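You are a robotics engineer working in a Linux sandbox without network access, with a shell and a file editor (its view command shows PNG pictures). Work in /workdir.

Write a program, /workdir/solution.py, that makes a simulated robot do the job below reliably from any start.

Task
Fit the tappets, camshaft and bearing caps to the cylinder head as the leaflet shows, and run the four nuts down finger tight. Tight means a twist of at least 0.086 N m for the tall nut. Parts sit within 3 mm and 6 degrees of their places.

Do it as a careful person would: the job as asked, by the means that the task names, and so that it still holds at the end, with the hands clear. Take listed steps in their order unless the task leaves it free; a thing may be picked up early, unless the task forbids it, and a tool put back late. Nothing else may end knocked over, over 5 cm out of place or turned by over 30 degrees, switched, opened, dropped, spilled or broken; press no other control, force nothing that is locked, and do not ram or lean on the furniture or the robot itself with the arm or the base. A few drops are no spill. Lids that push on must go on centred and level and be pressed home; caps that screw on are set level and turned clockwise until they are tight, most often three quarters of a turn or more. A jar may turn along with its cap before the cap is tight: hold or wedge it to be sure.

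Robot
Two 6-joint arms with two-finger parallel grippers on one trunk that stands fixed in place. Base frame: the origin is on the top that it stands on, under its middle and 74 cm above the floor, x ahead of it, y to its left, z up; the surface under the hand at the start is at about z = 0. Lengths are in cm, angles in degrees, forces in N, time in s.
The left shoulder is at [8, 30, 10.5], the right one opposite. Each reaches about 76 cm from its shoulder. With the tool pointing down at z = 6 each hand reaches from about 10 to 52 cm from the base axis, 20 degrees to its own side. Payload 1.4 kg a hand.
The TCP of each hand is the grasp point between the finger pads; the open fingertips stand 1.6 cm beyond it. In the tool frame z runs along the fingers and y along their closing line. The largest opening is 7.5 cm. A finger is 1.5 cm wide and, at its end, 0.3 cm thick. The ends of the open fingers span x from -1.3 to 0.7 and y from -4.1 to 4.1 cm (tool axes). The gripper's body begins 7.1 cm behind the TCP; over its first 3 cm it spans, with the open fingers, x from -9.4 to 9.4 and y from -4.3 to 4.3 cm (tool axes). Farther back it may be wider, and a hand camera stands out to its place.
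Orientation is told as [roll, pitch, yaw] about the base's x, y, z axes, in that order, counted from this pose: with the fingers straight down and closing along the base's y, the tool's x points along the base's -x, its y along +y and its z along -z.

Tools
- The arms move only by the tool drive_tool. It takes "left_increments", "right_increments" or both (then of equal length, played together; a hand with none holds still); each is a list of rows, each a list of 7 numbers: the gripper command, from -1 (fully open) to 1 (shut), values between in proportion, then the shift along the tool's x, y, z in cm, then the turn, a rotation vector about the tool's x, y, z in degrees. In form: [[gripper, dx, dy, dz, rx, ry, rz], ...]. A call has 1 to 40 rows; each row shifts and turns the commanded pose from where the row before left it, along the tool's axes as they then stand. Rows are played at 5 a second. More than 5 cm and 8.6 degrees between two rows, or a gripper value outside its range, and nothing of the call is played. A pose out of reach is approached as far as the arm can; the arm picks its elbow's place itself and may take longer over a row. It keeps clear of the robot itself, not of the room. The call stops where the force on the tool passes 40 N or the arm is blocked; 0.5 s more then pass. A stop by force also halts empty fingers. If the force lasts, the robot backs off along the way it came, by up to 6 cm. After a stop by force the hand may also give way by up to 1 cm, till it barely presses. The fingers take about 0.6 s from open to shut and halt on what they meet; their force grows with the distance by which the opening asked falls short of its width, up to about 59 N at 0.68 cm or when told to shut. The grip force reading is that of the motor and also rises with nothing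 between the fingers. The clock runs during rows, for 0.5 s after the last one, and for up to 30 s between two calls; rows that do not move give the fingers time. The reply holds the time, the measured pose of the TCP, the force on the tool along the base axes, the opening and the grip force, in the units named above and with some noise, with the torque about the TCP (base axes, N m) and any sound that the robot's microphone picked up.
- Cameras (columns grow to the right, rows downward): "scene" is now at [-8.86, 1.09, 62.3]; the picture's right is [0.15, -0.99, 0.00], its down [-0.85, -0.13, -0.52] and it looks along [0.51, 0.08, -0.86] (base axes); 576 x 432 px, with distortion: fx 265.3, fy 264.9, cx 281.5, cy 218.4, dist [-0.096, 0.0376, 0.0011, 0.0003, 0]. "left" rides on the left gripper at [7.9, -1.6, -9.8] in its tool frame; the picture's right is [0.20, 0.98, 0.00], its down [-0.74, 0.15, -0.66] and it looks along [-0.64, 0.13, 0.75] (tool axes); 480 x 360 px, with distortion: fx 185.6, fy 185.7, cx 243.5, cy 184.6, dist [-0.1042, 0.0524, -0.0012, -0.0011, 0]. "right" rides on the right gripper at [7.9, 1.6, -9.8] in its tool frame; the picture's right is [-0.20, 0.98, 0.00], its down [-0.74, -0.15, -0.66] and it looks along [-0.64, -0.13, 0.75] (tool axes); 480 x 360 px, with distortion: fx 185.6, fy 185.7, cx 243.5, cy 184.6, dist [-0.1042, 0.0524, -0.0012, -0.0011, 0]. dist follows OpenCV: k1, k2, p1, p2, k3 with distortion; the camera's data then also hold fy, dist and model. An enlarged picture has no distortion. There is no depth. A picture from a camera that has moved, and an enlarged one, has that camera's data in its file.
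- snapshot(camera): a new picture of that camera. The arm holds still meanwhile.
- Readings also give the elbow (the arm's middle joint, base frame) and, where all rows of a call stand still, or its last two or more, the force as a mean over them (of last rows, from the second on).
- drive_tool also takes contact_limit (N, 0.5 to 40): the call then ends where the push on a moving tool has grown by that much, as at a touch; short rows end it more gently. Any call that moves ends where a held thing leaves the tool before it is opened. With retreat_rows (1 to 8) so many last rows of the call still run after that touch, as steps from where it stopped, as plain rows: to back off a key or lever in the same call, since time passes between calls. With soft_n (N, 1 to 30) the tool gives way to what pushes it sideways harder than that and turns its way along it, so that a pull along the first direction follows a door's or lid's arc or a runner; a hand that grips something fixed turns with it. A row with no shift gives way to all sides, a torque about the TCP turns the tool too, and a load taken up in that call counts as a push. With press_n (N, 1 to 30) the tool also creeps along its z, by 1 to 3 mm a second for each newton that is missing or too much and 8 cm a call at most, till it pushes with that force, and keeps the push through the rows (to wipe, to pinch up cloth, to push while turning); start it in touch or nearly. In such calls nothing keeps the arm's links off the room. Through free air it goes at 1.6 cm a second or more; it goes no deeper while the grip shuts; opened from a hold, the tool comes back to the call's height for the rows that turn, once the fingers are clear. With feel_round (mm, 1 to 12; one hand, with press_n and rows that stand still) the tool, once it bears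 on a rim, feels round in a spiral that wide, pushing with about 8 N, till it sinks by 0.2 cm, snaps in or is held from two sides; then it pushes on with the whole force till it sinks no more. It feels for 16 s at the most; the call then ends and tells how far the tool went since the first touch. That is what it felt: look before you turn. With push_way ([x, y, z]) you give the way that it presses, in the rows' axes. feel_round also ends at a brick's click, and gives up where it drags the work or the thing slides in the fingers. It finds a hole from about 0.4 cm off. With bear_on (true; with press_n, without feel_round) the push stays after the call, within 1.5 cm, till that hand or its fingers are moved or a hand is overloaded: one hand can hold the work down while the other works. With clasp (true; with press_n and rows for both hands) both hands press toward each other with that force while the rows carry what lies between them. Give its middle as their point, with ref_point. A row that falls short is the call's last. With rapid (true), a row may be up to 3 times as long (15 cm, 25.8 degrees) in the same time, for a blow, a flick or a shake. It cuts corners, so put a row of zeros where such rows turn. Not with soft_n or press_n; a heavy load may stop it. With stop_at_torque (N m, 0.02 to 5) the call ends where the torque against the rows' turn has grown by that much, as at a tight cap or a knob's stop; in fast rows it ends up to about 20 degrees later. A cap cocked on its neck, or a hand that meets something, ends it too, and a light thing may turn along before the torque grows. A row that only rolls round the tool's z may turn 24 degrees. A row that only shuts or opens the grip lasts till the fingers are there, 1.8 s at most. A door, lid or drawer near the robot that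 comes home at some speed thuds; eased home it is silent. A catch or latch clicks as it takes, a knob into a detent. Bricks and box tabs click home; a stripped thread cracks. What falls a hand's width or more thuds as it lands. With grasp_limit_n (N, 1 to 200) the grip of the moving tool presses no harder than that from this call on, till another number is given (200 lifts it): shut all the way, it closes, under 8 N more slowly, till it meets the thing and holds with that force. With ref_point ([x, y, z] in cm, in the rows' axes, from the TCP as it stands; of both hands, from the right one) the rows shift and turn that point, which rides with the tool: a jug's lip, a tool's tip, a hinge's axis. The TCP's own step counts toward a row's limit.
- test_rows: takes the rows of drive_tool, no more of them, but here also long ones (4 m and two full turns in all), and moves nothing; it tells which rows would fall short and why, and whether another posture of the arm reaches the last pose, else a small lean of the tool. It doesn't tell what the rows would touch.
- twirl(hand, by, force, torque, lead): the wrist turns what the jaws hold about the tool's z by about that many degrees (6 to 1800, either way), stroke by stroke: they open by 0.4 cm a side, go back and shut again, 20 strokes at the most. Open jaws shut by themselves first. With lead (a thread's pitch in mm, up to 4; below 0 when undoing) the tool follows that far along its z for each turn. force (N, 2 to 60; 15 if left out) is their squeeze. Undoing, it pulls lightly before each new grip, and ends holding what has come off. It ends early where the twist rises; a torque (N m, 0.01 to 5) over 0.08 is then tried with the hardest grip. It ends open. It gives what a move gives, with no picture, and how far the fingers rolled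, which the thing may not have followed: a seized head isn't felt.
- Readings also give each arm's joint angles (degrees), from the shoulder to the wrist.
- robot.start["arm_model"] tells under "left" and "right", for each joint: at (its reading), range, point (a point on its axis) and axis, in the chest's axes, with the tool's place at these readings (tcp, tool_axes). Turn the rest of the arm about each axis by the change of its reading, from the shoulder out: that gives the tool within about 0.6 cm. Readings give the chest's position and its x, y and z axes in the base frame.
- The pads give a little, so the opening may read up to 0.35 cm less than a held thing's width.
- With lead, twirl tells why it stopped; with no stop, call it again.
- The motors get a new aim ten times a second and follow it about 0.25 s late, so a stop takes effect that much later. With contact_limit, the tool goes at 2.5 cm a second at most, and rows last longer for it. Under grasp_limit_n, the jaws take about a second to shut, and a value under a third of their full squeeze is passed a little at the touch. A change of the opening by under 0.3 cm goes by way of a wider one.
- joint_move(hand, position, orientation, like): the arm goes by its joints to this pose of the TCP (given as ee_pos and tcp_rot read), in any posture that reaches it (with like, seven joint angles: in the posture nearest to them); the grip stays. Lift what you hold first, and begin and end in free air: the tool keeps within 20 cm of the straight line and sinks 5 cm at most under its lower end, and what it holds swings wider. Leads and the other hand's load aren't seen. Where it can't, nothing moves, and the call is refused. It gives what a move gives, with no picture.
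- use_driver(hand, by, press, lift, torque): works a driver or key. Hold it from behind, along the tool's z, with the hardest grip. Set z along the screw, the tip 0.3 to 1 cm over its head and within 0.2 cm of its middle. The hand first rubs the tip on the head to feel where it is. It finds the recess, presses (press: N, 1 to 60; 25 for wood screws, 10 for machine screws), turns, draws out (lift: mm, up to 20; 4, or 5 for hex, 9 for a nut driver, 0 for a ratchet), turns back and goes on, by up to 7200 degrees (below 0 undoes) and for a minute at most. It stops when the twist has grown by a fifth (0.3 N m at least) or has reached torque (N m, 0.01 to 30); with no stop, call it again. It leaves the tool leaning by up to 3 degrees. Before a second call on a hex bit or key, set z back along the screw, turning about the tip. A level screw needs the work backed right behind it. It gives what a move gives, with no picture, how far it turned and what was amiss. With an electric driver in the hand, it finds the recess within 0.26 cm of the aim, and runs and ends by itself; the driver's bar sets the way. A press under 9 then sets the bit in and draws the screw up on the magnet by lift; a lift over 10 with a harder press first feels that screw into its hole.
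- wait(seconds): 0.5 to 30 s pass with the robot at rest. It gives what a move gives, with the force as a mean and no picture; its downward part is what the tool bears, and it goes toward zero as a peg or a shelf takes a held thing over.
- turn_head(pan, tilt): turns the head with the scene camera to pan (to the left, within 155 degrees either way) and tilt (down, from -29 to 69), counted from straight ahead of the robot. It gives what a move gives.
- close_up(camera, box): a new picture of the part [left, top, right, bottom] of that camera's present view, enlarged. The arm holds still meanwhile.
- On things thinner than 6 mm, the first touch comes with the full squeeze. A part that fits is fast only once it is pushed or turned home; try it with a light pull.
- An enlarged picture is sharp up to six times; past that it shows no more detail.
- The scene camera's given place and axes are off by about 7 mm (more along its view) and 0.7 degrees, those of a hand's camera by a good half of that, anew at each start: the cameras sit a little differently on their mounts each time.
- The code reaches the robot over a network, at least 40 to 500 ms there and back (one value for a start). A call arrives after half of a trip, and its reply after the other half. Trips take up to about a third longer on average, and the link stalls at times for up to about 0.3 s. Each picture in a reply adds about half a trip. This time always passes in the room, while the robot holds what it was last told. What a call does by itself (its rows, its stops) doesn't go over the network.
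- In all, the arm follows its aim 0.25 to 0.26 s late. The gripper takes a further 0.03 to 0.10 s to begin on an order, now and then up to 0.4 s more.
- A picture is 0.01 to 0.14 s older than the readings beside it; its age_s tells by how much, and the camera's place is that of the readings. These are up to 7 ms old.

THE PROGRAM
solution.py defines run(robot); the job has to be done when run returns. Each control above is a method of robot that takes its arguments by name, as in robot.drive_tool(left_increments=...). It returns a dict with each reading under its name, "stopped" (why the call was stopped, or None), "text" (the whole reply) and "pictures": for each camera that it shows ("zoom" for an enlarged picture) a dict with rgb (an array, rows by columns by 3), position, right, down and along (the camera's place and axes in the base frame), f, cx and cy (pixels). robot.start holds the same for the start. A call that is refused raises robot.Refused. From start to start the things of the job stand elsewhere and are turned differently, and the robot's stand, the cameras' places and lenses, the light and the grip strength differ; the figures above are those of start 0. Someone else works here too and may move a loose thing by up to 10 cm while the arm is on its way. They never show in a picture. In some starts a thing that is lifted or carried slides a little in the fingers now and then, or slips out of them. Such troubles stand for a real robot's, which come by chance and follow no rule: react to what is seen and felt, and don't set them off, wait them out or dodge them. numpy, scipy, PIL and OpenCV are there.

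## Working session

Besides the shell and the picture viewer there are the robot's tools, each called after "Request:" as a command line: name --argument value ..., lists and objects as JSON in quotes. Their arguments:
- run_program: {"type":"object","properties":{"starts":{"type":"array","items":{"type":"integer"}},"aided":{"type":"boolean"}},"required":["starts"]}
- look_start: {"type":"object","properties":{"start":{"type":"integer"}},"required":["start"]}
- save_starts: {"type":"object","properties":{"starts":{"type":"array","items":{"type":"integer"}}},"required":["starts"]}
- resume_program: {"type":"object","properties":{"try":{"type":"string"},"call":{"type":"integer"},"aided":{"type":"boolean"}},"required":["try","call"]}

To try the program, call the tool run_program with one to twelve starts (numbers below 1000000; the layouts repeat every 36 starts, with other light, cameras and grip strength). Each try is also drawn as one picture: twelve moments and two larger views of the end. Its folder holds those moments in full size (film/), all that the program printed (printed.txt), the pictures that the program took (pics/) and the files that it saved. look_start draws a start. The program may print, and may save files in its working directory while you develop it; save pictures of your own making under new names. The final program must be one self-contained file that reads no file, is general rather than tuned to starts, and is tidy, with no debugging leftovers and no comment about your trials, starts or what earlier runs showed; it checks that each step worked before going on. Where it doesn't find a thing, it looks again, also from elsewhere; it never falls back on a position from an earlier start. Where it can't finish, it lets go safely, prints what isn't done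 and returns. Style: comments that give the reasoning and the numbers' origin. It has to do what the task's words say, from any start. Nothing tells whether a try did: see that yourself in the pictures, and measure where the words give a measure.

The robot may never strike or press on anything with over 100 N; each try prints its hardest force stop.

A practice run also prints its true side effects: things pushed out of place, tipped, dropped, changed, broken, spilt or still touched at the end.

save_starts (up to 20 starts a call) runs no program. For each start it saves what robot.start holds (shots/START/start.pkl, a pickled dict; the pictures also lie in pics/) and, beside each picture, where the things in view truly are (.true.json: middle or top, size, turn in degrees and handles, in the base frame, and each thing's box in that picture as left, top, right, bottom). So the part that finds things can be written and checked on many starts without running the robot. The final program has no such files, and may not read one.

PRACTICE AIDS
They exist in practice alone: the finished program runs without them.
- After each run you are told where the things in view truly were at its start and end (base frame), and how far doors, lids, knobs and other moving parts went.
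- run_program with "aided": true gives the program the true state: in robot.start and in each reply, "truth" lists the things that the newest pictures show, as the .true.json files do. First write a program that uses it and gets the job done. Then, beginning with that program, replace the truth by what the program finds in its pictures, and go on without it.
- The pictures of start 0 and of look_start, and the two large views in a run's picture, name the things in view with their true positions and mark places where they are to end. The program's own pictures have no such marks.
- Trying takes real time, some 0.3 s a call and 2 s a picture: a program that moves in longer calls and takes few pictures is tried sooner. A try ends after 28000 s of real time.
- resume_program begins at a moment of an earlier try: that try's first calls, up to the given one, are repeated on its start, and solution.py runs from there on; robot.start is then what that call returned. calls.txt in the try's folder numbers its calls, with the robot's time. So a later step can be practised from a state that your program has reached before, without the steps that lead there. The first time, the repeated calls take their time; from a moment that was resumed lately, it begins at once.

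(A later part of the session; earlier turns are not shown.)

Request:
run_program --starts '[13,0,2,7,14,17]' --aided true

```text
start 13: the program ran to its end; ended at 417 s after 320 calls; force stops 0; side effects: none; picture: runs/021_start13/film.png
truly, at the start (base frame, cm): small black tappet middle [40.2, -27.9, 1.3], turned -128.0 degrees; large bright tappet middle [44.9, -21.1, 1.3], turned -17.0 degrees; large bright tappet middle [24.5, 42.7, 1.3], turned 106.0 degrees; small black tappet middle [18.6, 13.8, 1.3], turned 124.0 degrees; bearing cap middle [42.1, 30.8, 0.9], turned 83.0 degrees; bearing cap middle [14.1, 8.5, 0.9], turned -178.0 degrees; camshaft middle [44.0, 5.7, 3.7], turned -90.0 degrees; tall nut middle [20.9, 26.4, 0.7], turned 176.0 degrees; tall nut middle [38.4, 44.2, 0.7], turned -30.0 degrees; tall nut middle [37.0, -17.5, 0.7], turned 139.0 degrees; tall nut middle [43.6, -15.8, 0.7], turned -159.0 degrees; leaflet middle [64.6, 6.3, 13.3], turned -92.0 degrees
truly, at the end (base frame, cm): small black tappet middle [40.2, -27.9, 1.3], turned -128.0 degrees; large bright tappet middle [44.9, -21.1, 1.3], turned -17.0 degrees; large bright tappet middle [24.5, 42.7, 1.3], turned 106.0 degrees; small black tappet middle [18.6, 13.8, 1.3], turned 124.0 degrees; bearing cap middle [42.1, 30.8, 0.9], turned 83.0 degrees; bearing cap middle [14.1, 8.5, 0.9], turned -178.0 degrees; camshaft middle [31.0, 6.6, 10.0], turned -90.0 degrees; tall nut middle [20.9, 26.4, 0.7], turned 176.0 degrees; tall nut middle [38.4, 44.2, 0.7], turned -30.0 degrees; tall nut middle [37.0, -17.5, 0.7], turned 139.0 degrees; tall nut middle [43.6, -15.8, 0.7], turned -159.0 degrees
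All parts are fitted and the four nuts are tight.
real 751 cpu 121

start 0: the program crashed; ended at 1310 s after 813 calls; force stops 0; side effects: none; picture: runs/021_start0/film.png
truly, at the start (base frame, cm): small black tappet middle [30.5, -31.6, 1.3], turned 115.0 degrees; large bright tappet middle [40.4, -19.7, 1.3], turned 8.0 degrees; small black tappet middle [45.5, 30.3, 1.3], turned -165.0 degrees; bearing cap middle [16.4, 13.5, 0.9], turned 9.0 degrees; bearing cap middle [44.7, -34.1, 0.9], turned -100.0 degrees; camshaft middle [44.0, 5.7, 3.7], turned -90.0 degrees; tall nut middle [33.2, 26.0, 0.7], turned 112.0 degrees; tall nut middle [21.5, 31.1, 0.7], turned -91.0 degrees; tall nut middle [37.2, -14.6, 0.7], turned -3.0 degrees; tall nut middle [17.3, -1.7, 0.7], turned 81.0 degrees; leaflet middle [61.8, 1.2, 13.3], turned -87.0 degrees
truly, at the end (base frame, cm): small black tappet middle [30.5, -31.6, 1.3], turned 115.0 degrees; large bright tappet middle [40.4, -19.7, 1.3], turned 8.0 degrees; large bright tappet middle [22.6, 41.3, 1.3], turned -161.0 degrees; small black tappet middle [45.5, 30.3, 1.3], turned -165.0 degrees; bearing cap middle [16.4, 13.5, 0.9], turned 9.0 degrees; bearing cap middle [44.7, -34.1, 0.9], turned -100.0 degrees; camshaft middle [31.0, 6.6, 10.0], turned -90.0 degrees; tall nut middle [33.2, 26.0, 0.7], turned 112.0 degrees; tall nut middle [21.5, 31.1, 0.7], turned -91.0 degrees; tall nut middle [37.2, -14.6, 0.7], turned -3.0 degrees; tall nut middle [17.3, -1.7, 0.7], turned 81.0 degrees
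real 1718 cpu 438
Traceback (most recent call last):
  File "solution.py", line 2729, in run
    try: _run(Recorder(robot))
         ~~~~^^^^^^^^^^^^^^^^^
  File "solution.py", line 2666, in run
    job.work()
    ~~~~~~~~^^
  File "solution.py", line 2639, in work
    self.step()
    ~~~~~~~~~^^
  File "solution.py", line 2626, in step
    self.fit_next()
    ~~~~~~~~~~~~~^^
  File "solution.py", line 2568, in fit_next
    model = self.open_places()[0].model
            ~~~~~~~~~~~~~~~~~~^^^
IndexError: list index out of range

start 2: the program ran to its end; ended at 368 s after 292 calls; force stops 0; side effects: none; picture: runs/021_start2/film.png
truly, at the start (base frame, cm): small black tappet middle [19.4, -35.9, 1.3], turned 101.0 degrees; large bright tappet middle [26.5, -27.7, 1.3], turned 161.0 degrees; large bright tappet middle [43.5, 20.5, 1.3], turned -96.0 degrees; small black tappet middle [36.5, 16.2, 1.3], turned -36.0 degrees; bearing cap middle [13.4, 16.7, 0.9], turned -114.0 degrees; camshaft middle [44.0, -4.3, 3.7], turned -90.0 degrees; tall nut middle [41.6, 37.1, 0.7], turned 22.0 degrees; tall nut middle [36.1, 29.2, 0.7], turned 174.0 degrees; tall nut middle [23.5, -16.1, 0.7], turned -61.0 degrees; tall nut middle [55.5, -25.9, 0.7], turned -158.0 degrees; leaflet middle [65.4, -0.1, 13.3], turned -86.0 degrees
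truly, at the end (base frame, cm): small black tappet middle [19.4, -35.9, 1.3], turned 101.0 degrees; large bright tappet middle [26.5, -27.7, 1.3], turned 161.0 degrees; large bright tappet middle [41.9, 20.3, 1.3], turned -99.0 degrees; small black tappet middle [36.5, 16.2, 1.3], turned -36.0 degrees; bearing cap middle [13.4, 16.7, 0.9], turned -114.0 degrees; bearing cap middle [54.3, -44.3, 0.9], turned 51.0 degrees; camshaft middle [31.0, -3.3, 10.0], turned -90.0 degrees; tall nut middle [41.6, 37.1, 0.7], turned 22.0 degrees; tall nut middle [36.1, 29.2, 0.7], turned 174.0 degrees; tall nut middle [23.5, -16.1, 0.7], turned -61.0 degrees; tall nut middle [55.5, -25.9, 0.7], turned -158.0 degrees
All parts are fitted and the four nuts are tight.
real 686 cpu 114

start 7: the program ran to its end; ended at 531 s after 347 calls; force stops 0; side effects: none; picture: runs/021_start7/film.png
truly, at the start (base frame, cm): small black tappet middle [38.9, -40.2, 1.3], turned -37.0 degrees; large bright tappet middle [35.1, -24.4, 1.3], turned 15.0 degrees; large bright tappet middle [19.2, 15.9, 1.3], turned 176.0 degrees; small black tappet middle [48.1, 22.3, 1.3], turned 109.0 degrees; bearing cap middle [54.1, 28.5, 0.9], turned 174.0 degrees; bearing cap middle [15.0, -17.8, 0.9], turned 5.0 degrees; camshaft middle [44.0, -4.3, 3.7], turned -90.0 degrees; tall nut middle [42.5, 15.3, 0.7], turned 47.0 degrees; tall nut middle [41.8, 21.8, 0.7], turned -129.0 degrees; tall nut middle [42.6, -32.6, 0.7], turned 38.0 degrees; tall nut middle [45.4, -24.2, 0.7], turned -165.0 degrees; leaflet middle [65.5, -14.8, 13.3], turned -86.0 degrees
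truly, at the end (base frame, cm): small black tappet middle [38.9, -40.2, 1.3], turned -37.0 degrees; large bright tappet middle [35.1, -24.4, 1.3], turned 15.0 degrees; large bright tappet middle [19.2, 15.9, 1.3], turned 176.0 degrees; small black tappet middle [48.1, 22.3, 1.3], turned 109.0 degrees; bearing cap middle [54.1, 28.5, 0.9], turned 174.0 degrees; bearing cap middle [15.0, -17.8, 0.9], turned 5.0 degrees; camshaft middle [31.0, -3.4, 10.0], turned -90.0 degrees; tall nut middle [42.5, 15.3, 0.7], turned 47.0 degrees; tall nut middle [41.8, 21.8, 0.7], turned -129.0 degrees; tall nut middle [42.6, -32.6, 0.7], turned 38.0 degrees; tall nut middle [45.4, -24.2, 0.7], turned -165.0 degrees; leaflet middle [65.5, -14.8, 13.3], turned -86.0 degrees
All parts are fitted and the four nuts are tight.
real 841 cpu 145

start 14: the program ran to its end; ended at 955 s after 619 calls; force stops 0; side effects: none; picture: runs/021_start14/film.png
truly, at the start (base frame, cm): small black tappet middle [17.3, -49.1, 1.3], turned 6.0 degrees; large bright tappet middle [32.9, -52.7, 1.3], turned -14.0 degrees; large bright tappet middle [28.2, 26.1, 1.3], turned 57.0 degrees; small black tappet middle [0.5, 14.4, 1.3], turned -112.0 degrees; bearing cap middle [25.6, 15.0, 0.9], turned 114.0 degrees; bearing cap middle [25.1, -38.0, 0.9], turned -58.0 degrees; camshaft middle [34.0, -14.3, 3.7], turned -90.0 degrees; tall nut middle [40.0, 7.0, 0.7], turned 58.0 degrees; tall nut middle [32.4, 2.9, 0.7], turned 64.0 degrees; tall nut middle [6.8, -12.3, 0.7], turned -83.0 degrees; tall nut middle [37.5, -39.1, 0.7], turned 135.0 degrees; leaflet middle [55.9, -15.4, 13.3], turned -93.0 degrees
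truly, at the end (base frame, cm): small black tappet middle [17.3, -49.1, 1.3], turned 6.0 degrees; large bright tappet middle [32.9, -52.7, 1.3], turned -14.0 degrees; large bright tappet middle [28.2, 26.1, 1.3], turned 57.0 degrees; small black tappet middle [0.5, 14.4, 1.3], turned -112.0 degrees; bearing cap middle [25.6, 15.0, 0.9], turned 114.0 degrees; bearing cap middle [25.1, -38.0, 0.9], turned -58.0 degrees; camshaft middle [21.0, -13.4, 10.0], turned -90.0 degrees; tall nut middle [40.0, 7.0, 0.7], turned 58.0 degrees; tall nut middle [32.4, 2.9, 0.7], turned 64.0 degrees; tall nut middle [6.8, -12.3, 0.7], turned -83.0 degrees; tall nut middle [37.5, -39.1, 0.7], turned 135.0 degrees; leaflet middle [55.9, -15.4, 13.3], turned -93.0 degrees
All parts are fitted and the four nuts are tight.
real 1546 cpu 438

start 17: the program ran to its end; ended at 755 s after 475 calls; force stops 0; side effects: none; picture: runs/021_start17/film.png
truly, at the start (base frame, cm): large bright tappet middle [55.1, -28.3, 1.3], turned -79.0 degrees; large bright tappet middle [14.7, 9.3, 1.3], turned 20.0 degrees; small black tappet middle [-4.4, -12.7, 1.3], turned 97.0 degrees; bearing cap middle [29.8, 12.6, 0.9], turned 161.0 degrees; bearing cap middle [54.9, -19.3, 0.9], turned -134.0 degrees; camshaft middle [17.8, -22.4, 2.0], turned 123.0 degrees; tall nut middle [22.4, 7.0, 0.7], turned -169.0 degrees; tall nut middle [18.4, 5.4, 0.7], turned -133.0 degrees; tall nut middle [30.1, -35.7, 0.7], turned -65.0 degrees; tall nut middle [54.4, -49.3, 0.7], turned 34.0 degrees; leaflet middle [61.7, -2.0, 13.3], turned -44.0 degrees
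truly, at the end (base frame, cm): small black tappet middle [56.2, -42.2, 1.3], turned -172.0 degrees; large bright tappet middle [55.1, -28.3, 1.3], turned -79.0 degrees; large bright tappet middle [14.7, 9.3, 1.3], turned 20.0 degrees; small black tappet middle [-4.4, -12.7, 1.3], turned 97.0 degrees; bearing cap middle [29.8, 12.6, 0.9], turned 161.0 degrees; bearing cap middle [54.9, -19.3, 0.9], turned -134.0 degrees; camshaft middle [16.2, -22.9, 2.1], turned 126.0 degrees; tall nut middle [22.4, 7.0, 0.7], turned -169.0 degrees; tall nut middle [18.4, 5.4, 0.7], turned -133.0 degrees; tall nut middle [30.1, -35.7, 0.7], turned -65.0 degrees; tall nut middle [54.4, -49.3, 0.7], turned 34.0 degrees
Not done: the camshaft is not fitted.
real 1276 cpu 397
```

```bash
cd /workdir; for s in 13 2 7 0 14 17; do echo "== $s"; grep -n "INJECT\|Setback\|confirmed\| move \|survey\|camshaft \[\|!!\|seat off" runs/021_start$s/dev.txt | grep -v "slipped out" | cut -c1-190; done
```

```text
== 13
33:77 t78 survey: missing [] head [ 31.09   5.35] 0.14 cpu 16.57 
34:      camshaft [ 44.09   5.36   3.52] yaw 90 tilt 1 (array([ 0.09, -0.34, -0.18]), -90.0, 0)
45:78 t78 move camshaft right 4.06 [ 44.10   4.36   3.52] the camshaft lean 26.02 [ 46.00  37.00  76.00  40.00  93.00 -50.00] [ 61.00  20.00  87.00  49.00  98.00 -36.00] 
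52:   INJECT drop camshaft at [ 32.13   7.26  20.64] row 4.6 of 7.8
79:114 t117 survey: missing [] head [ 31.09   5.35] 0.14 cpu 27.84 
90:      camshaft [ 38.95   9.96   1.89] yaw 90 tilt 65 (array([ 0.05, -0.34, -0.11]), -90.0, 72)
91:114 t117 move camshaft left 7.21 [ 38.95   8.96   1.83] the camshaft lean 61.44 [-31.00  34.00  80.00  65.00 106.00  59.00] [-69.00  -9.00 143.00  -5.00  47.00  53.00] 
98:   INJECT drop camshaft at [ 41.31   8.56  10.52] row 1.0 of 13.3
129:149 t160 survey: missing [] head [ 31.09   5.35] 0.14 cpu 43.17 
140:      camshaft [ 38.96   9.01   1.95] yaw 87 tilt 83 (array([ 0.06, -0.29, -0.15]), -93.0, 82)
141:149 t160 move camshaft left 7.48 [ 38.91   8.02   1.89] the camshaft lean 70.91 [-31.00  39.00  74.00  71.00 108.00  62.00] [-72.00  -5.00 150.00 -26.00  40.00  62.00] 
148:   INJECT drop camshaft at [ 46.09   4.15  17.58] row 4.8 of 14.0
193:192 t236 confirmed [ 52.85   4.97   1.24] 19.42 [('camshaf', [52.9, 5.6, 2.1], -91.0, 20)]
194:194 t245 survey: missing [] head [ 31.09   5.35] 0.14 cpu 73.52 
205:      camshaft [ 52.85   4.97   1.24] yaw 89 tilt 19 (array([-0.05, -0.63, -0.86]), -91.0, 20)
206:194 t245 move camshaft left 5.28 [ 52.83   3.97   1.18] the camshaft lean 34.09 [-31.00  52.00  52.00  58.00  96.00  63.00] [-57.00  -5.00 119.00  33.00  76.00  44.00] 
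213:   INJECT drop camshaft at [ 40.99   2.42  25.32] row 7.6 of 13.4
237:230 t278 survey: missing [] head [ 31.09   5.35] 0.14 cpu 84.82 
238:      camshaft [ 45.45   3.15   2.60] yaw 55 tilt 130 (array([ 0.95, -0.15, -1.30]), -126.0, 129)
249:231 t278 move camshaft right 11.48 [ 44.88   2.33   2.66] [12.56 -5.76  1.95] lean 116.95 [ 35.00  50.00  52.00  60.00  74.00 -16.00] [ 89.00 -27.00 157.00  12.00 105.00 -33.00] 
251:Setback: a camshaft is not where it should be.
303:265 t342 confirmed [ 44.10   2.87   3.54] 128.78 [('camshaf', [44.5, 3.3, 3.9], -126.0, 129)]
304:267 t349 survey: missing [] head [ 31.09   5.35] 0.14 cpu 116.30 
315:      camshaft [ 44.10   2.87   3.54] yaw 54 tilt 129 (array([-0.40, -0.43, -0.36]), -126.0, 129)
316:267 t349 move camshaft right 10.96 [ 43.52   2.07   3.64] [ 31.19 -33.04   1.94] lean 106.27 [ 33.00  40.00  70.00  46.00  64.00 -11.00] [ 24.00  -8.00 149.00  13.00 139.00   3.00] 
326:289 t377 move camshaft right 5.87 [ 30.95 -33.45   1.76] the camshaft lean 41.03 [-31.00  13.00 122.00  53.00  48.00 -28.00] [ 69.00  19.00  96.00  38.00 122.00 -35.00] 
341:318 t412    seat off [ 0.03 -0.03 -0.10] [-0.16 -0.41 -0.16] [('camshaf', [31.0, 6.6, 10.0], -90.0, 0)]
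== 2
34:77 t73 survey: missing [] head [31.07 -4.72] 0.06 cpu 16.32 
35:      camshaft [44.03 -4.73  3.59] yaw 90 tilt 1 (array([ 0.03, -0.43, -0.11]), -90.0, 0)
46:78 t73 move camshaft left 3.96 [44.03 -5.73  3.59] the camshaft lean 26.02 [-48.00  36.00  78.00  35.00  88.00  44.00] [-61.00  16.00  92.00  43.00  84.00  31.00] 
53:   INJECT drop camshaft at [31.02 -4.51 14.68] row 8.1 of 8.2
96:119 t138 confirmed [31.07 -3.72  9.97] 7.19 [('camshaf', [31.0, -3.4, 10.0], -90.0, 7)]
99:121 t138    seat off [-0.00  0.01 -0.06] [ 0.15  6.70  0.01] [('camshaf', [31.0, -3.4, 10.0], -90.0, 7)]
100:Setback: the camshaft does not sit in its place.
121:138 t155 survey: missing [] head [31.07 -4.72] 0.06 cpu 49.69 
122:      camshaft [31.06 -3.71  9.94] yaw 90 tilt 7 (array([ 0.06, -0.31, -0.06]), -90.0, 7)
133:138 t155 move camshaft left 4.59 [31.07 -4.71  9.94] the camshaft lean 31.47 [-64.00  20.00  87.00  49.00  76.00  29.00] [-66.00  18.00  92.00  43.00  70.00  29.00] 
140:   INJECT drop camshaft at [31.45 -4.48 17.00] row 0.5 of 1.0
183:179 t215 confirmed [31.04 -4.28 10.39] 70.49 [('camshaf', [31.0, -3.9, 10.4], -90.0, 71)]
184:181 t226 survey: missing [] head [31.08 -4.70] 0.07 cpu 77.24 
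195:      camshaft [31.04 -4.28 10.39] yaw 90 tilt 70 (array([ 0.04, -0.38, -0.01]), -90.0, 71)
196:181 t226 move camshaft left 6.43 [31.04 -5.27 10.33] the camshaft lean 26.81 [-75.00   7.00 126.00  -9.00  51.00  50.00] [-48.00  27.00  74.00  61.00 116.00  34.00] 
203:   INJECT drop camshaft at [33.37 -5.65 26.97] row 4.7 of 11.7
245:223 t282 confirmed [41.23 -7.82  3.28] 110.72 [('camshaf', [41.3, -7.6, 3.4], -109.0, 110)]
246:225 t290 survey: missing [] head [31.09 -4.69] 0.09 cpu 101.06 
257:      camshaft [41.23 -7.82  3.28] yaw 71 tilt 111 (array([-0.07, -0.22, -0.12]), -109.0, 110)
258:225 t290 move camshaft left 12.82 [40.91 -8.76  3.16] [ 46.51  42.11   1.95] lean 106.27 [-44.00  49.00  54.00  59.00 118.00  60.00] [  40.00   44.00   86.00   47.00  156.00   14.00] 
265:   INJECT drop camshaft at [ 54.79  15.74  17.68] row 8.5 of 22.3
289:262 t323 survey: missing [] head [31.09 -4.71] 0.08 cpu 111.79 
290:      camshaft [ 46.56  12.43   1.91] yaw 101 tilt 34 (array([ 0.06, -0.37, -0.19]), -79.0, 32)
301:262 t323 move camshaft left 4.50 [ 46.75  11.45   1.85] the camshaft lean 34.09 [-23.00  39.00  72.00  60.00 106.00  53.00] [-65.00  12.00 100.00  34.00  74.00  32.00] 
316:290 t363    seat off [ 0.01  0.01 -0.11] [ 0.26  0.06  0.11] [('camshaf', [31.0, -3.3, 10.0], -90.0, 0)]
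== 7
35:81 t90 survey: missing [] head [31.13 -4.71] 0.03 cpu 16.99 
36:      camshaft [44.12 -4.72  3.59] yaw 90 tilt 0 (array([ 0.12, -0.42, -0.11]), -90.0, 0)
47:82 t90 move camshaft left 3.98 [44.12 -5.72  3.59] the camshaft lean 26.02 [-46.00  39.00  73.00  42.00  89.00  44.00] [-60.00  17.00  91.00  47.00  83.00  32.00] 
54:   INJECT drop camshaft at [31.29 -4.54 15.25] row 7.7 of 8.0
97:121 t168 confirmed [31.12 -3.69  9.90] 37.57 [('camshaf', [31.0, -3.3, 10.0], -90.0, 38)]
100:123 t168    seat off [ 0.00  0.02 -0.08] [  0.05 -37.52  -0.18] [('camshaf', [31.0, -3.3, 10.0], -90.0, 38)]
101:Setback: the camshaft does not sit in its place.
122:139 t188 survey: missing [] head [31.13 -4.71] 0.03 cpu 51.20 
123:      camshaft [31.14 -3.69  9.92] yaw 90 tilt 38 (array([ 0.14, -0.39, -0.08]), -90.0, 38)
134:139 t188 move camshaft left 5.53 [31.14 -4.69  9.92] the camshaft lean 26.81 [-61.00   9.00 105.00  30.00  82.00  36.00] [-47.00  30.00  70.00  67.00 115.00  35.00] 
141:   INJECT drop camshaft at [31.20 -4.40 14.66] row 6.5 of 6.7
184:178 t261 confirmed [31.14 -3.78  9.91] 22.45 [('camshaf', [31.0, -3.4, 10.0], -90.0, 22)]
187:180 t261    seat off [ 0.00 -0.01 -0.06] [  0.11  22.32   0.02] [('camshaf', [31.0, -3.4, 10.0], -90.0, 22)]
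188:Setback: the camshaft does not sit in its place.
209:197 t283 survey: missing [] head [31.15 -4.71] 0.05 cpu 85.49 
210:      camshaft [31.15 -3.72  9.94] yaw 90 tilt 22 (array([ 0.15, -0.32, -0.06]), -90.0, 22)
221:197 t283 move camshaft left 4.46 [31.15 -4.72  9.94] the camshaft lean 34.09 [-55.00  24.00  79.00  59.00  95.00  33.00] [-63.00  14.00  99.00  37.00  74.00  33.00] 
228:   INJECT drop camshaft at [31.74 -4.63 16.87] row 2.6 of 3.0
273:236 t356 confirmed [31.17 -3.65  9.88] 29.67 [('camshaf', [31.0, -3.3, 10.0], -90.0, 30)]
276:238 t356    seat off [-0.01  0.01 -0.17] [-0.07 29.74  0.05] [('camshaf', [31.0, -3.3, 10.0], -90.0, 30)]
277:Setback: the camshaft does not sit in its place.
298:255 t380 survey: missing [] head [31.16 -4.71] 0.03 cpu 120.20 
299:      camshaft [31.15 -3.70  9.83] yaw 90 tilt 30 (array([ 0.15, -0.30, -0.17]), -90.0, 22)
310:255 t380 move camshaft right 5.00 [31.16 -4.70  9.83] the camshaft lean 26.02 [ 43.00  17.00  87.00  65.00  72.00 -45.00] [ 56.00  -1.00 111.00  39.00  97.00 -39.00] 
317:   INJECT drop camshaft at [31.79 -3.81 17.58] row 2.6 of 4.6
355:294 t448 confirmed [32.94 -2.62  8.86] 109.32 [('camshaf', [32.7, -2.3, 9.2], -57.0, 111)]
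356:296 t457 survey: missing [] head [31.16 -4.70] 0.03 cpu 138.77 
367:      camshaft [32.94 -2.62  8.86] yaw 123 tilt 109 (array([ 0.24, -0.32, -0.34]), -57.0, 111)
368:296 t457 move camshaft left 13.29 [33.44 -3.40  8.49] [ 30.90  28.38   1.95] lean 98.18 [-54.00  32.00  70.00  64.00  83.00   6.00] [ 29.00 -20.00 165.00  -7.00 132.00 -35.00] 
378:318 t490 move camshaft left 6.07 [ 30.77  28.28   1.68] the camshaft lean 26.81 [-25.00  24.00 111.00  67.00  47.00 -52.00] [-47.00  30.00  70.00  67.00 115.00  35.00] 
393:345 t525    seat off [-0.01 -0.01 -0.07] [ 0.17 -0.49 -0.01] [('camshaf', [31.0, -3.4, 10.0], -90.0, 1)]
== 0
33:77 t94 survey: missing [] head [ 30.94   5.28] 0.12 cpu 16.31 
34:      camshaft [ 43.90   5.34   3.59] yaw 90 tilt 2 (array([-0.10, -0.36, -0.11]), -90.0, 0)
45:78 t94 move camshaft right 4.06 [ 43.90   4.34   3.59] the camshaft lean 26.02 [ 48.00  36.00  79.00  37.00  95.00 -51.00] [ 63.00  19.00  87.00  47.00 100.00 -38.00] 
52:   INJECT drop camshaft at [ 31.35   6.88  20.96] row 5.0 of 8.0
152:225 t350 survey: missing ['camshaft'] head [ 30.94   5.28] 0.12 cpu 96.79 
163:Setback: a camshaft is not to be found.
260:351 t548 survey: missing ['camshaft'] head [ 30.96   5.26] 0.10 cpu 167.02 
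271:Setback: a camshaft is not to be found.
370:481 t752 survey: missing ['camshaft'] head [ 30.97   5.24] 0.09 cpu 237.90 
381:Setback: a camshaft is not to be found.
472:603 t951 survey: missing ['camshaft'] head [ 30.97   5.22] 0.08 cpu 303.71 
483:Setback: a camshaft is not to be found.
529:623 t980 confirmed [ 25.36  10.73  10.38] 57.67 []
530:625 t998 survey: missing [] head [ 30.98   5.22] 0.07 cpu 331.97 
541:      camshaft [ 25.36  10.73  10.38] yaw 112 tilt 58 (array([-8.34,  3.03,  1.98]), -6.0, 36)
542:625 t998 move camshaft right 8.55 [ 25.71   9.88  10.79] the camshaft lean 73.73 [ 70.00  29.00  70.00  61.00  93.00 -55.00] [ 74.00  10.00 140.00 -41.00 127.00 -71.00] 
544:Setback: a camshaft is not where it should be.
580:653 t1042 confirmed [ 33.16   6.66   8.14] 23.80 [('camshaf', [32.9, 6.9, 8.3], -20.0, 23)]
581:655 t1049 survey: missing [] head [ 30.98   5.22] 0.07 cpu 348.01 
592:      camshaft [ 33.16   6.66   8.14] yaw 161 tilt 24 (array([ 0.26, -0.24, -0.16]), -20.0, 23)
593:655 t1049 move camshaft left 6.53 [ 34.06   6.33   7.86] the camshaft lean 39.67 [-42.00  14.00  96.00  51.00  82.00 -19.00] [-45.00 -11.00 125.00  27.00 103.00  49.00] 
600:   INJECT drop camshaft at [ 31.54   4.55  16.11] row 10.2 of 10.4
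643:694 t1111 confirmed [ 30.95   6.26   9.91] 8.13 [('camshaf', [31.0, 6.7, 10.0], -90.0, 8)]
646:696 t1111    seat off [ 0.00  0.01 -0.06] [ 0.12  8.60  0.03] [('camshaf', [31.0, 6.7, 10.0], -90.0, 8)]
647:Setback: the camshaft does not sit in its place.
667:712 t1132 survey: missing [] head [ 30.97   5.23] 0.08 cpu 379.95 
668:      camshaft [ 30.97   6.23   9.94] yaw 90 tilt 9 (array([-0.03, -0.47, -0.06]), -90.0, 8)
679:712 t1132 move camshaft right 4.72 [ 30.98   5.23   9.94] the camshaft lean 31.47 [ 64.00  24.00  81.00  54.00 106.00 -35.00] [ 67.00  21.00  88.00  46.00 114.00 -35.00] 
686:   INJECT drop camshaft at [ 31.53   5.55  17.24] row 0.8 of 1.1
729:751 t1203 confirmed [ 30.98   6.10   9.94] 5.80 [('camshaf', [31.0, 6.6, 10.0], -90.0, 5)]
732:753 t1203    seat off [ 0.03 -0.02 -0.11] [-0.07 -5.79 -0.09] [('camshaf', [31.0, 6.6, 10.0], -90.0, 5)]
733:Setback: the camshaft does not sit in its place.
753:770 t1225 survey: missing [] head [ 30.98   5.23] 0.09 cpu 411.94 
754:      camshaft [ 31.01   6.21   9.89] yaw 90 tilt 6 (array([ 0.01, -0.39, -0.11]), -90.0, 5)
765:770 t1225 move camshaft left 4.58 [ 31.01   5.21   9.89] the camshaft lean 14.11 [-52.00   6.00 103.00  52.00  85.00  42.00] [-50.00   9.00  98.00  58.00  90.00  43.00] 
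772:   INJECT drop camshaft at [ 31.59   5.79  15.56] row 0.4 of 0.8
815:809 t1294 confirmed [ 30.97   6.17   9.95] 1.48 [('camshaf', [31.0, 6.6, 10.0], -90.0, 2)]
818:811 t1294    seat off [-0.00 -0.00 -0.10] [-0.03  1.71  0.02] [('camshaf', [31.0, 6.6, 10.0], -90.0, 2)]
819:813 t1310 survey: missing [] head [ 30.99   5.23] 0.10 cpu 437.45 
== 14
35:98 t86 survey: missing [] head [ 21.16 -14.66] -0.21 cpu 18.26 
36:      camshaft [ 34.15 -14.75   3.57] yaw 90 tilt 0 (array([ 0.15, -0.45, -0.13]), -90.0, 0)
47:99 t86 move camshaft left 4.00 [ 34.15 -15.75   3.57] the camshaft lean 26.02 [-65.00  44.00  62.00  46.00  81.00  28.00] [-79.00  31.00  69.00  55.00  75.00  14.00] 
54:   INJECT drop camshaft at [ 21.10 -14.36  15.00] row 7.4 of 7.5
95:139 t144 confirmed [ 21.03 -13.63   9.90] 71.65 [('camshaf', [21.0, -13.3, 10.0], -90.0, 72)]
98:141 t144    seat off [-0.02  0.01 -0.14] [  0.21  71.50   0.09] [('camshaf', [21.0, -13.3, 10.0], -90.0, 72)]
99:Setback: the camshaft does not sit in its place.
161:177 t234 confirmed [ 34.62 -22.79  -0.16] 87.11 []
219:264 t384 survey: missing [] head [ 21.16 -14.66] -0.21 cpu 173.71 
220:      camshaft [ 21.15 -13.65   9.87] yaw 90 tilt 72 (array([ 0.15, -0.35, -0.13]), -90.0, 72)
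231:265 t384 move camshaft left 6.61 [ 21.15 -14.65   9.86] the camshaft lean 58.23 [-62.00  29.00  75.00  46.00 123.00  11.00] [-88.00  16.00 110.00   2.00  53.00  33.00] 
238:   INJECT drop camshaft at [ 22.75 -15.24  27.03] row 6.3 of 12.0
278:306 t438 confirmed [ 21.15 -10.93  10.52] 65.40 [('camshaf', [21.0, -10.6, 10.5], -90.0, 65)]
283:328 t461 survey: missing [] head [ 21.14 -14.65] -0.24 cpu 199.91 
292:      camshaft [ 21.15 -10.93  10.52] yaw 90 tilt 65 (array([ 0.15, -0.33,  0.02]), -90.0, 65)
295:329 t461 move camshaft left 6.08 [ 21.15 -11.93  10.53] the camshaft lean 54.37 [-64.00  29.00  70.00  60.00 115.00  17.00] [-89.00  22.00  97.00  20.00  47.00  25.00] 
302:   INJECT drop camshaft at [ 20.83 -15.17  16.64] row 9.3 of 9.8
339:370 t517 confirmed [ 21.15 -13.57   9.93] 8.44 [('camshaf', [21.0, -13.3, 10.0], -90.0, 9)]
342:372 t517    seat off [ 0.02  0.03  0.00] [ 0.04 -8.45 -0.17] [('camshaf', [21.0, -13.3, 10.0], -90.0, 9)]
343:Setback: the camshaft does not sit in its place.
410:   417 !! ["left hand out of reach, approached as far as the arm can: row 11 (row 11: the arm would meet the robot's body; short by 2.4 cm and 3.0 degrees)"]
411:Setback: the left arm was stopped on its way.
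413:   419 !! ["left hand out of reach, approached as far as the arm can: row 3 (row 3: the arm would meet the robot's body; short by 1.3 cm and 2.0 degrees)"]
414:   420 !! ["left hand out of reach, approached as far as the arm can: row 1 (row 1: the arm would meet the robot's body; short by 1.4 cm and 2.0 degrees)"]
534:522 t846 confirmed [19.42 -3.49 10.65] 88.50 []
536:534 t857 survey: missing [] head [ 21.14 -14.65] -0.24 cpu 413.94 
537:      camshaft [ 21.16 -13.62  10.00] yaw 90 tilt 8 (array([ 0.16, -0.32,  0.00]), -90.0, 72)
548:536 t857 move camshaft right 4.80 [ 21.16 -14.62  10.00] the camshaft lean 19.65 [ 46.00 -19.00 122.00  61.00  76.00 -46.00] [ 41.00 -13.00 118.00  66.00  70.00 -51.00] 
555:   INJECT drop camshaft at [ 22.02 -13.90  15.95] row 2.0 of 3.7
592:577 t907 confirmed [ 21.14 -11.53  10.63] 7.01 [('camshaf', [21.0, -11.3, 10.7], -90.0, 8)]
594:589 t924 survey: missing [] head [ 21.12 -14.64] -0.24 cpu 435.86 
604:      camshaft [ 21.14 -11.53  10.63] yaw 90 tilt 7 (array([ 0.14, -0.23, -0.07]), -90.0, 8)
606:590 t924 move camshaft right 4.52 [ 21.14 -12.53  10.62] the camshaft lean 10.00 [ 58.00 -17.00 120.00  59.00  90.00 -36.00] [ 50.00 -16.00 120.00  63.00  83.00 -43.00] 
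621:617 t951    seat off [-0.00 -0.02 -0.20] [ 0.05  0.13  0.08] [('camshaf', [21.0, -13.4, 10.0], -90.0, 1)]
== 17
62:105 t136 survey: missing [] head [ 32.34 -16.93] 45.21 cpu 32.99 
72:      camshaft [ 17.73 -22.40   1.85] yaw -57 tilt 9 (array([-0.07,  0.00, -0.15]), 123.0, 10)
74:107 t136 move camshaft right 4.62 [ 17.18 -21.56   1.78] the camshaft lean 26.02 [ 39.00 -17.00 141.00  63.00  77.00 -84.00] [ 26.00 -18.00 125.00  45.00 101.00  71.00] 
81:   INJECT drop camshaft at [ 23.77 -19.12  14.93] row 3.3 of 30.8
131:160 t212 survey: missing [] head [ 32.34 -16.93] 45.21 cpu 58.11 
141:      camshaft [ 16.11 -22.97   1.86] yaw -53 tilt 172 (array([-0.09, -0.07, -0.24]), 126.0, 173)
143:Setback: no hand can bring the camshaft.
204:184 t264 confirmed [ 15.95 -22.85   2.01] 172.51 [('camshaf', [16.2, -22.9, 2.1], 126.0, 173)]
218:207 t300 survey: missing [] head [ 32.34 -16.93] 45.21 cpu 114.00 
228:      camshaft [ 15.95 -22.85   2.01] yaw -53 tilt 173 (array([-0.25,  0.05, -0.09]), 126.0, 173)
230:Setback: no hand can bring the camshaft.
292:232 t349 confirmed [ 15.70 -22.91   2.01] 172.30 [('camshaf', [16.2, -22.9, 2.1], 126.0, 173)]
304:255 t385 survey: missing [] head [ 32.34 -16.93] 45.21 cpu 165.47 
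314:      camshaft [ 15.70 -22.91   2.01] yaw -53 tilt 172 (array([-0.50, -0.01, -0.09]), 126.0, 173)
316:Setback: no hand can bring the camshaft.
379:281 t438 confirmed [ 16.04 -22.86   1.99] 171.91 [('camshaf', [16.2, -22.9, 2.1], 126.0, 173)]
391:305 t474 survey: missing [] head [ 32.34 -16.93] 45.21 cpu 220.01 
401:      camshaft [ 16.04 -22.86   1.99] yaw -54 tilt 172 (array([-0.16,  0.04, -0.11]), 126.0, 173)
403:Setback: no hand can bring the camshaft.
467:332 t526 confirmed [ 16.05 -22.89   2.07] 171.41 [('camshaf', [16.2, -22.9, 2.1], 126.0, 173)]
479:355 t560 survey: missing [] head [ 32.34 -16.93] 45.21 cpu 274.32 
489:      camshaft [ 16.05 -22.89   2.07] yaw -54 tilt 171 (array([-0.15,  0.01, -0.03]), 126.0, 173)
491:Setback: no hand can bring the camshaft.
556:383 t614 confirmed [ 15.82 -22.92   2.11] 171.52 [('camshaf', [16.2, -22.9, 2.1], 126.0, 173)]
568:407 t650 survey: missing [] head [ 32.33 -16.93] 45.21 cpu 329.47 
578:      camshaft [ 15.82 -22.92   2.11] yaw -53 tilt 172 (array([-0.38, -0.02,  0.01]), 126.0, 173)
580:Setback: no hand can bring the camshaft.
646:437 t703 confirmed [ 15.92 -22.89   2.13] 171.54 [('camshaf', [16.2, -22.9, 2.1], 126.0, 173)]
674:475 t755 survey: missing [] head [ 32.33 -16.93] 45.21 cpu 388.86 
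684:      camshaft [ 15.92 -22.89   2.13] yaw -53 tilt 172 (array([-0.28,  0.01,  0.03]), 126.0, 173)
686:Setback: no hand can bring the camshaft.
```

```bash
cd /workdir && ls && wc -l src/*.py && cat build.sh && cat ed.py
```

```text
__pycache__
ba0.py
build.sh
cal0.py
conv.py
cs0.py
dev.py
devrec.py
devtail.py
e1.py
e10.py
e11.py
e2.py
e3.py
e4.py
e5.py
e6.py
e7.py
e8.py
e9.py
ed.py
ev.py
explib.py
fing0.py
fing1.py
fing2.py
fric0.py
headfit.py
hf2.py
inj.py
inj2.py
kin0.py
mont.py
p1.py
parfit.py
pics
refl.py
rl.py
runs
shots
showfits.py
solution.py
src
src_019
src_020
st.py
start0
t0.py
t1.py
t10.py
t11.py
t12.py
t13.py
t14.py
t15.py
t16.py
t17.py
t18.py
t19.py
t2.py
t20.py
t21.py
t22.py
t23.py
t24.py
t25.py
t26.py
t27.py
t28.py
t29.py
t3.py
t30.py
t31.py
t32.py
t33.py
t34.py
t35.py
t36.py
t37.py
t38.py
t4.py
t5.py
t6.py
t7.py
t8.py
t9.py
v
   160 src/a_geom.py
   284 src/b_vision.py
   352 src/c_models.py
   103 src/d_chain.py
   349 src/e_arm.py
   121 src/f_eyes.py
   219 src/g_cell.py
   277 src/h_find.py
   150 src/i_plan.py
   237 src/j_job.py
   113 src/k_nuts.py
   158 src/l_seek.py
   144 src/m_run.py
  2667 total
#!/bin/bash
# build.sh dev [extra files] | final
cd /workdir
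if [ "$1" = final ]; then cat src/*.py | grep -v '  # dev$' > solution.py; else shift; cat src/*.py devtail.py "$@" > solution.py; fi
python3 -m py_compile solution.py && wc -l solution.py
def sub(f,a,b,cnt=1):
    f='/workdir/src/'+f if not f.startswith('/') else f
    s=open(f).read(); assert a in s,(f,a)
    assert cnt==0 or s.count(a)==1,('ambiguous',f,a,s.count(a))
    open(f,'w').write(s.replace(a,b))
```

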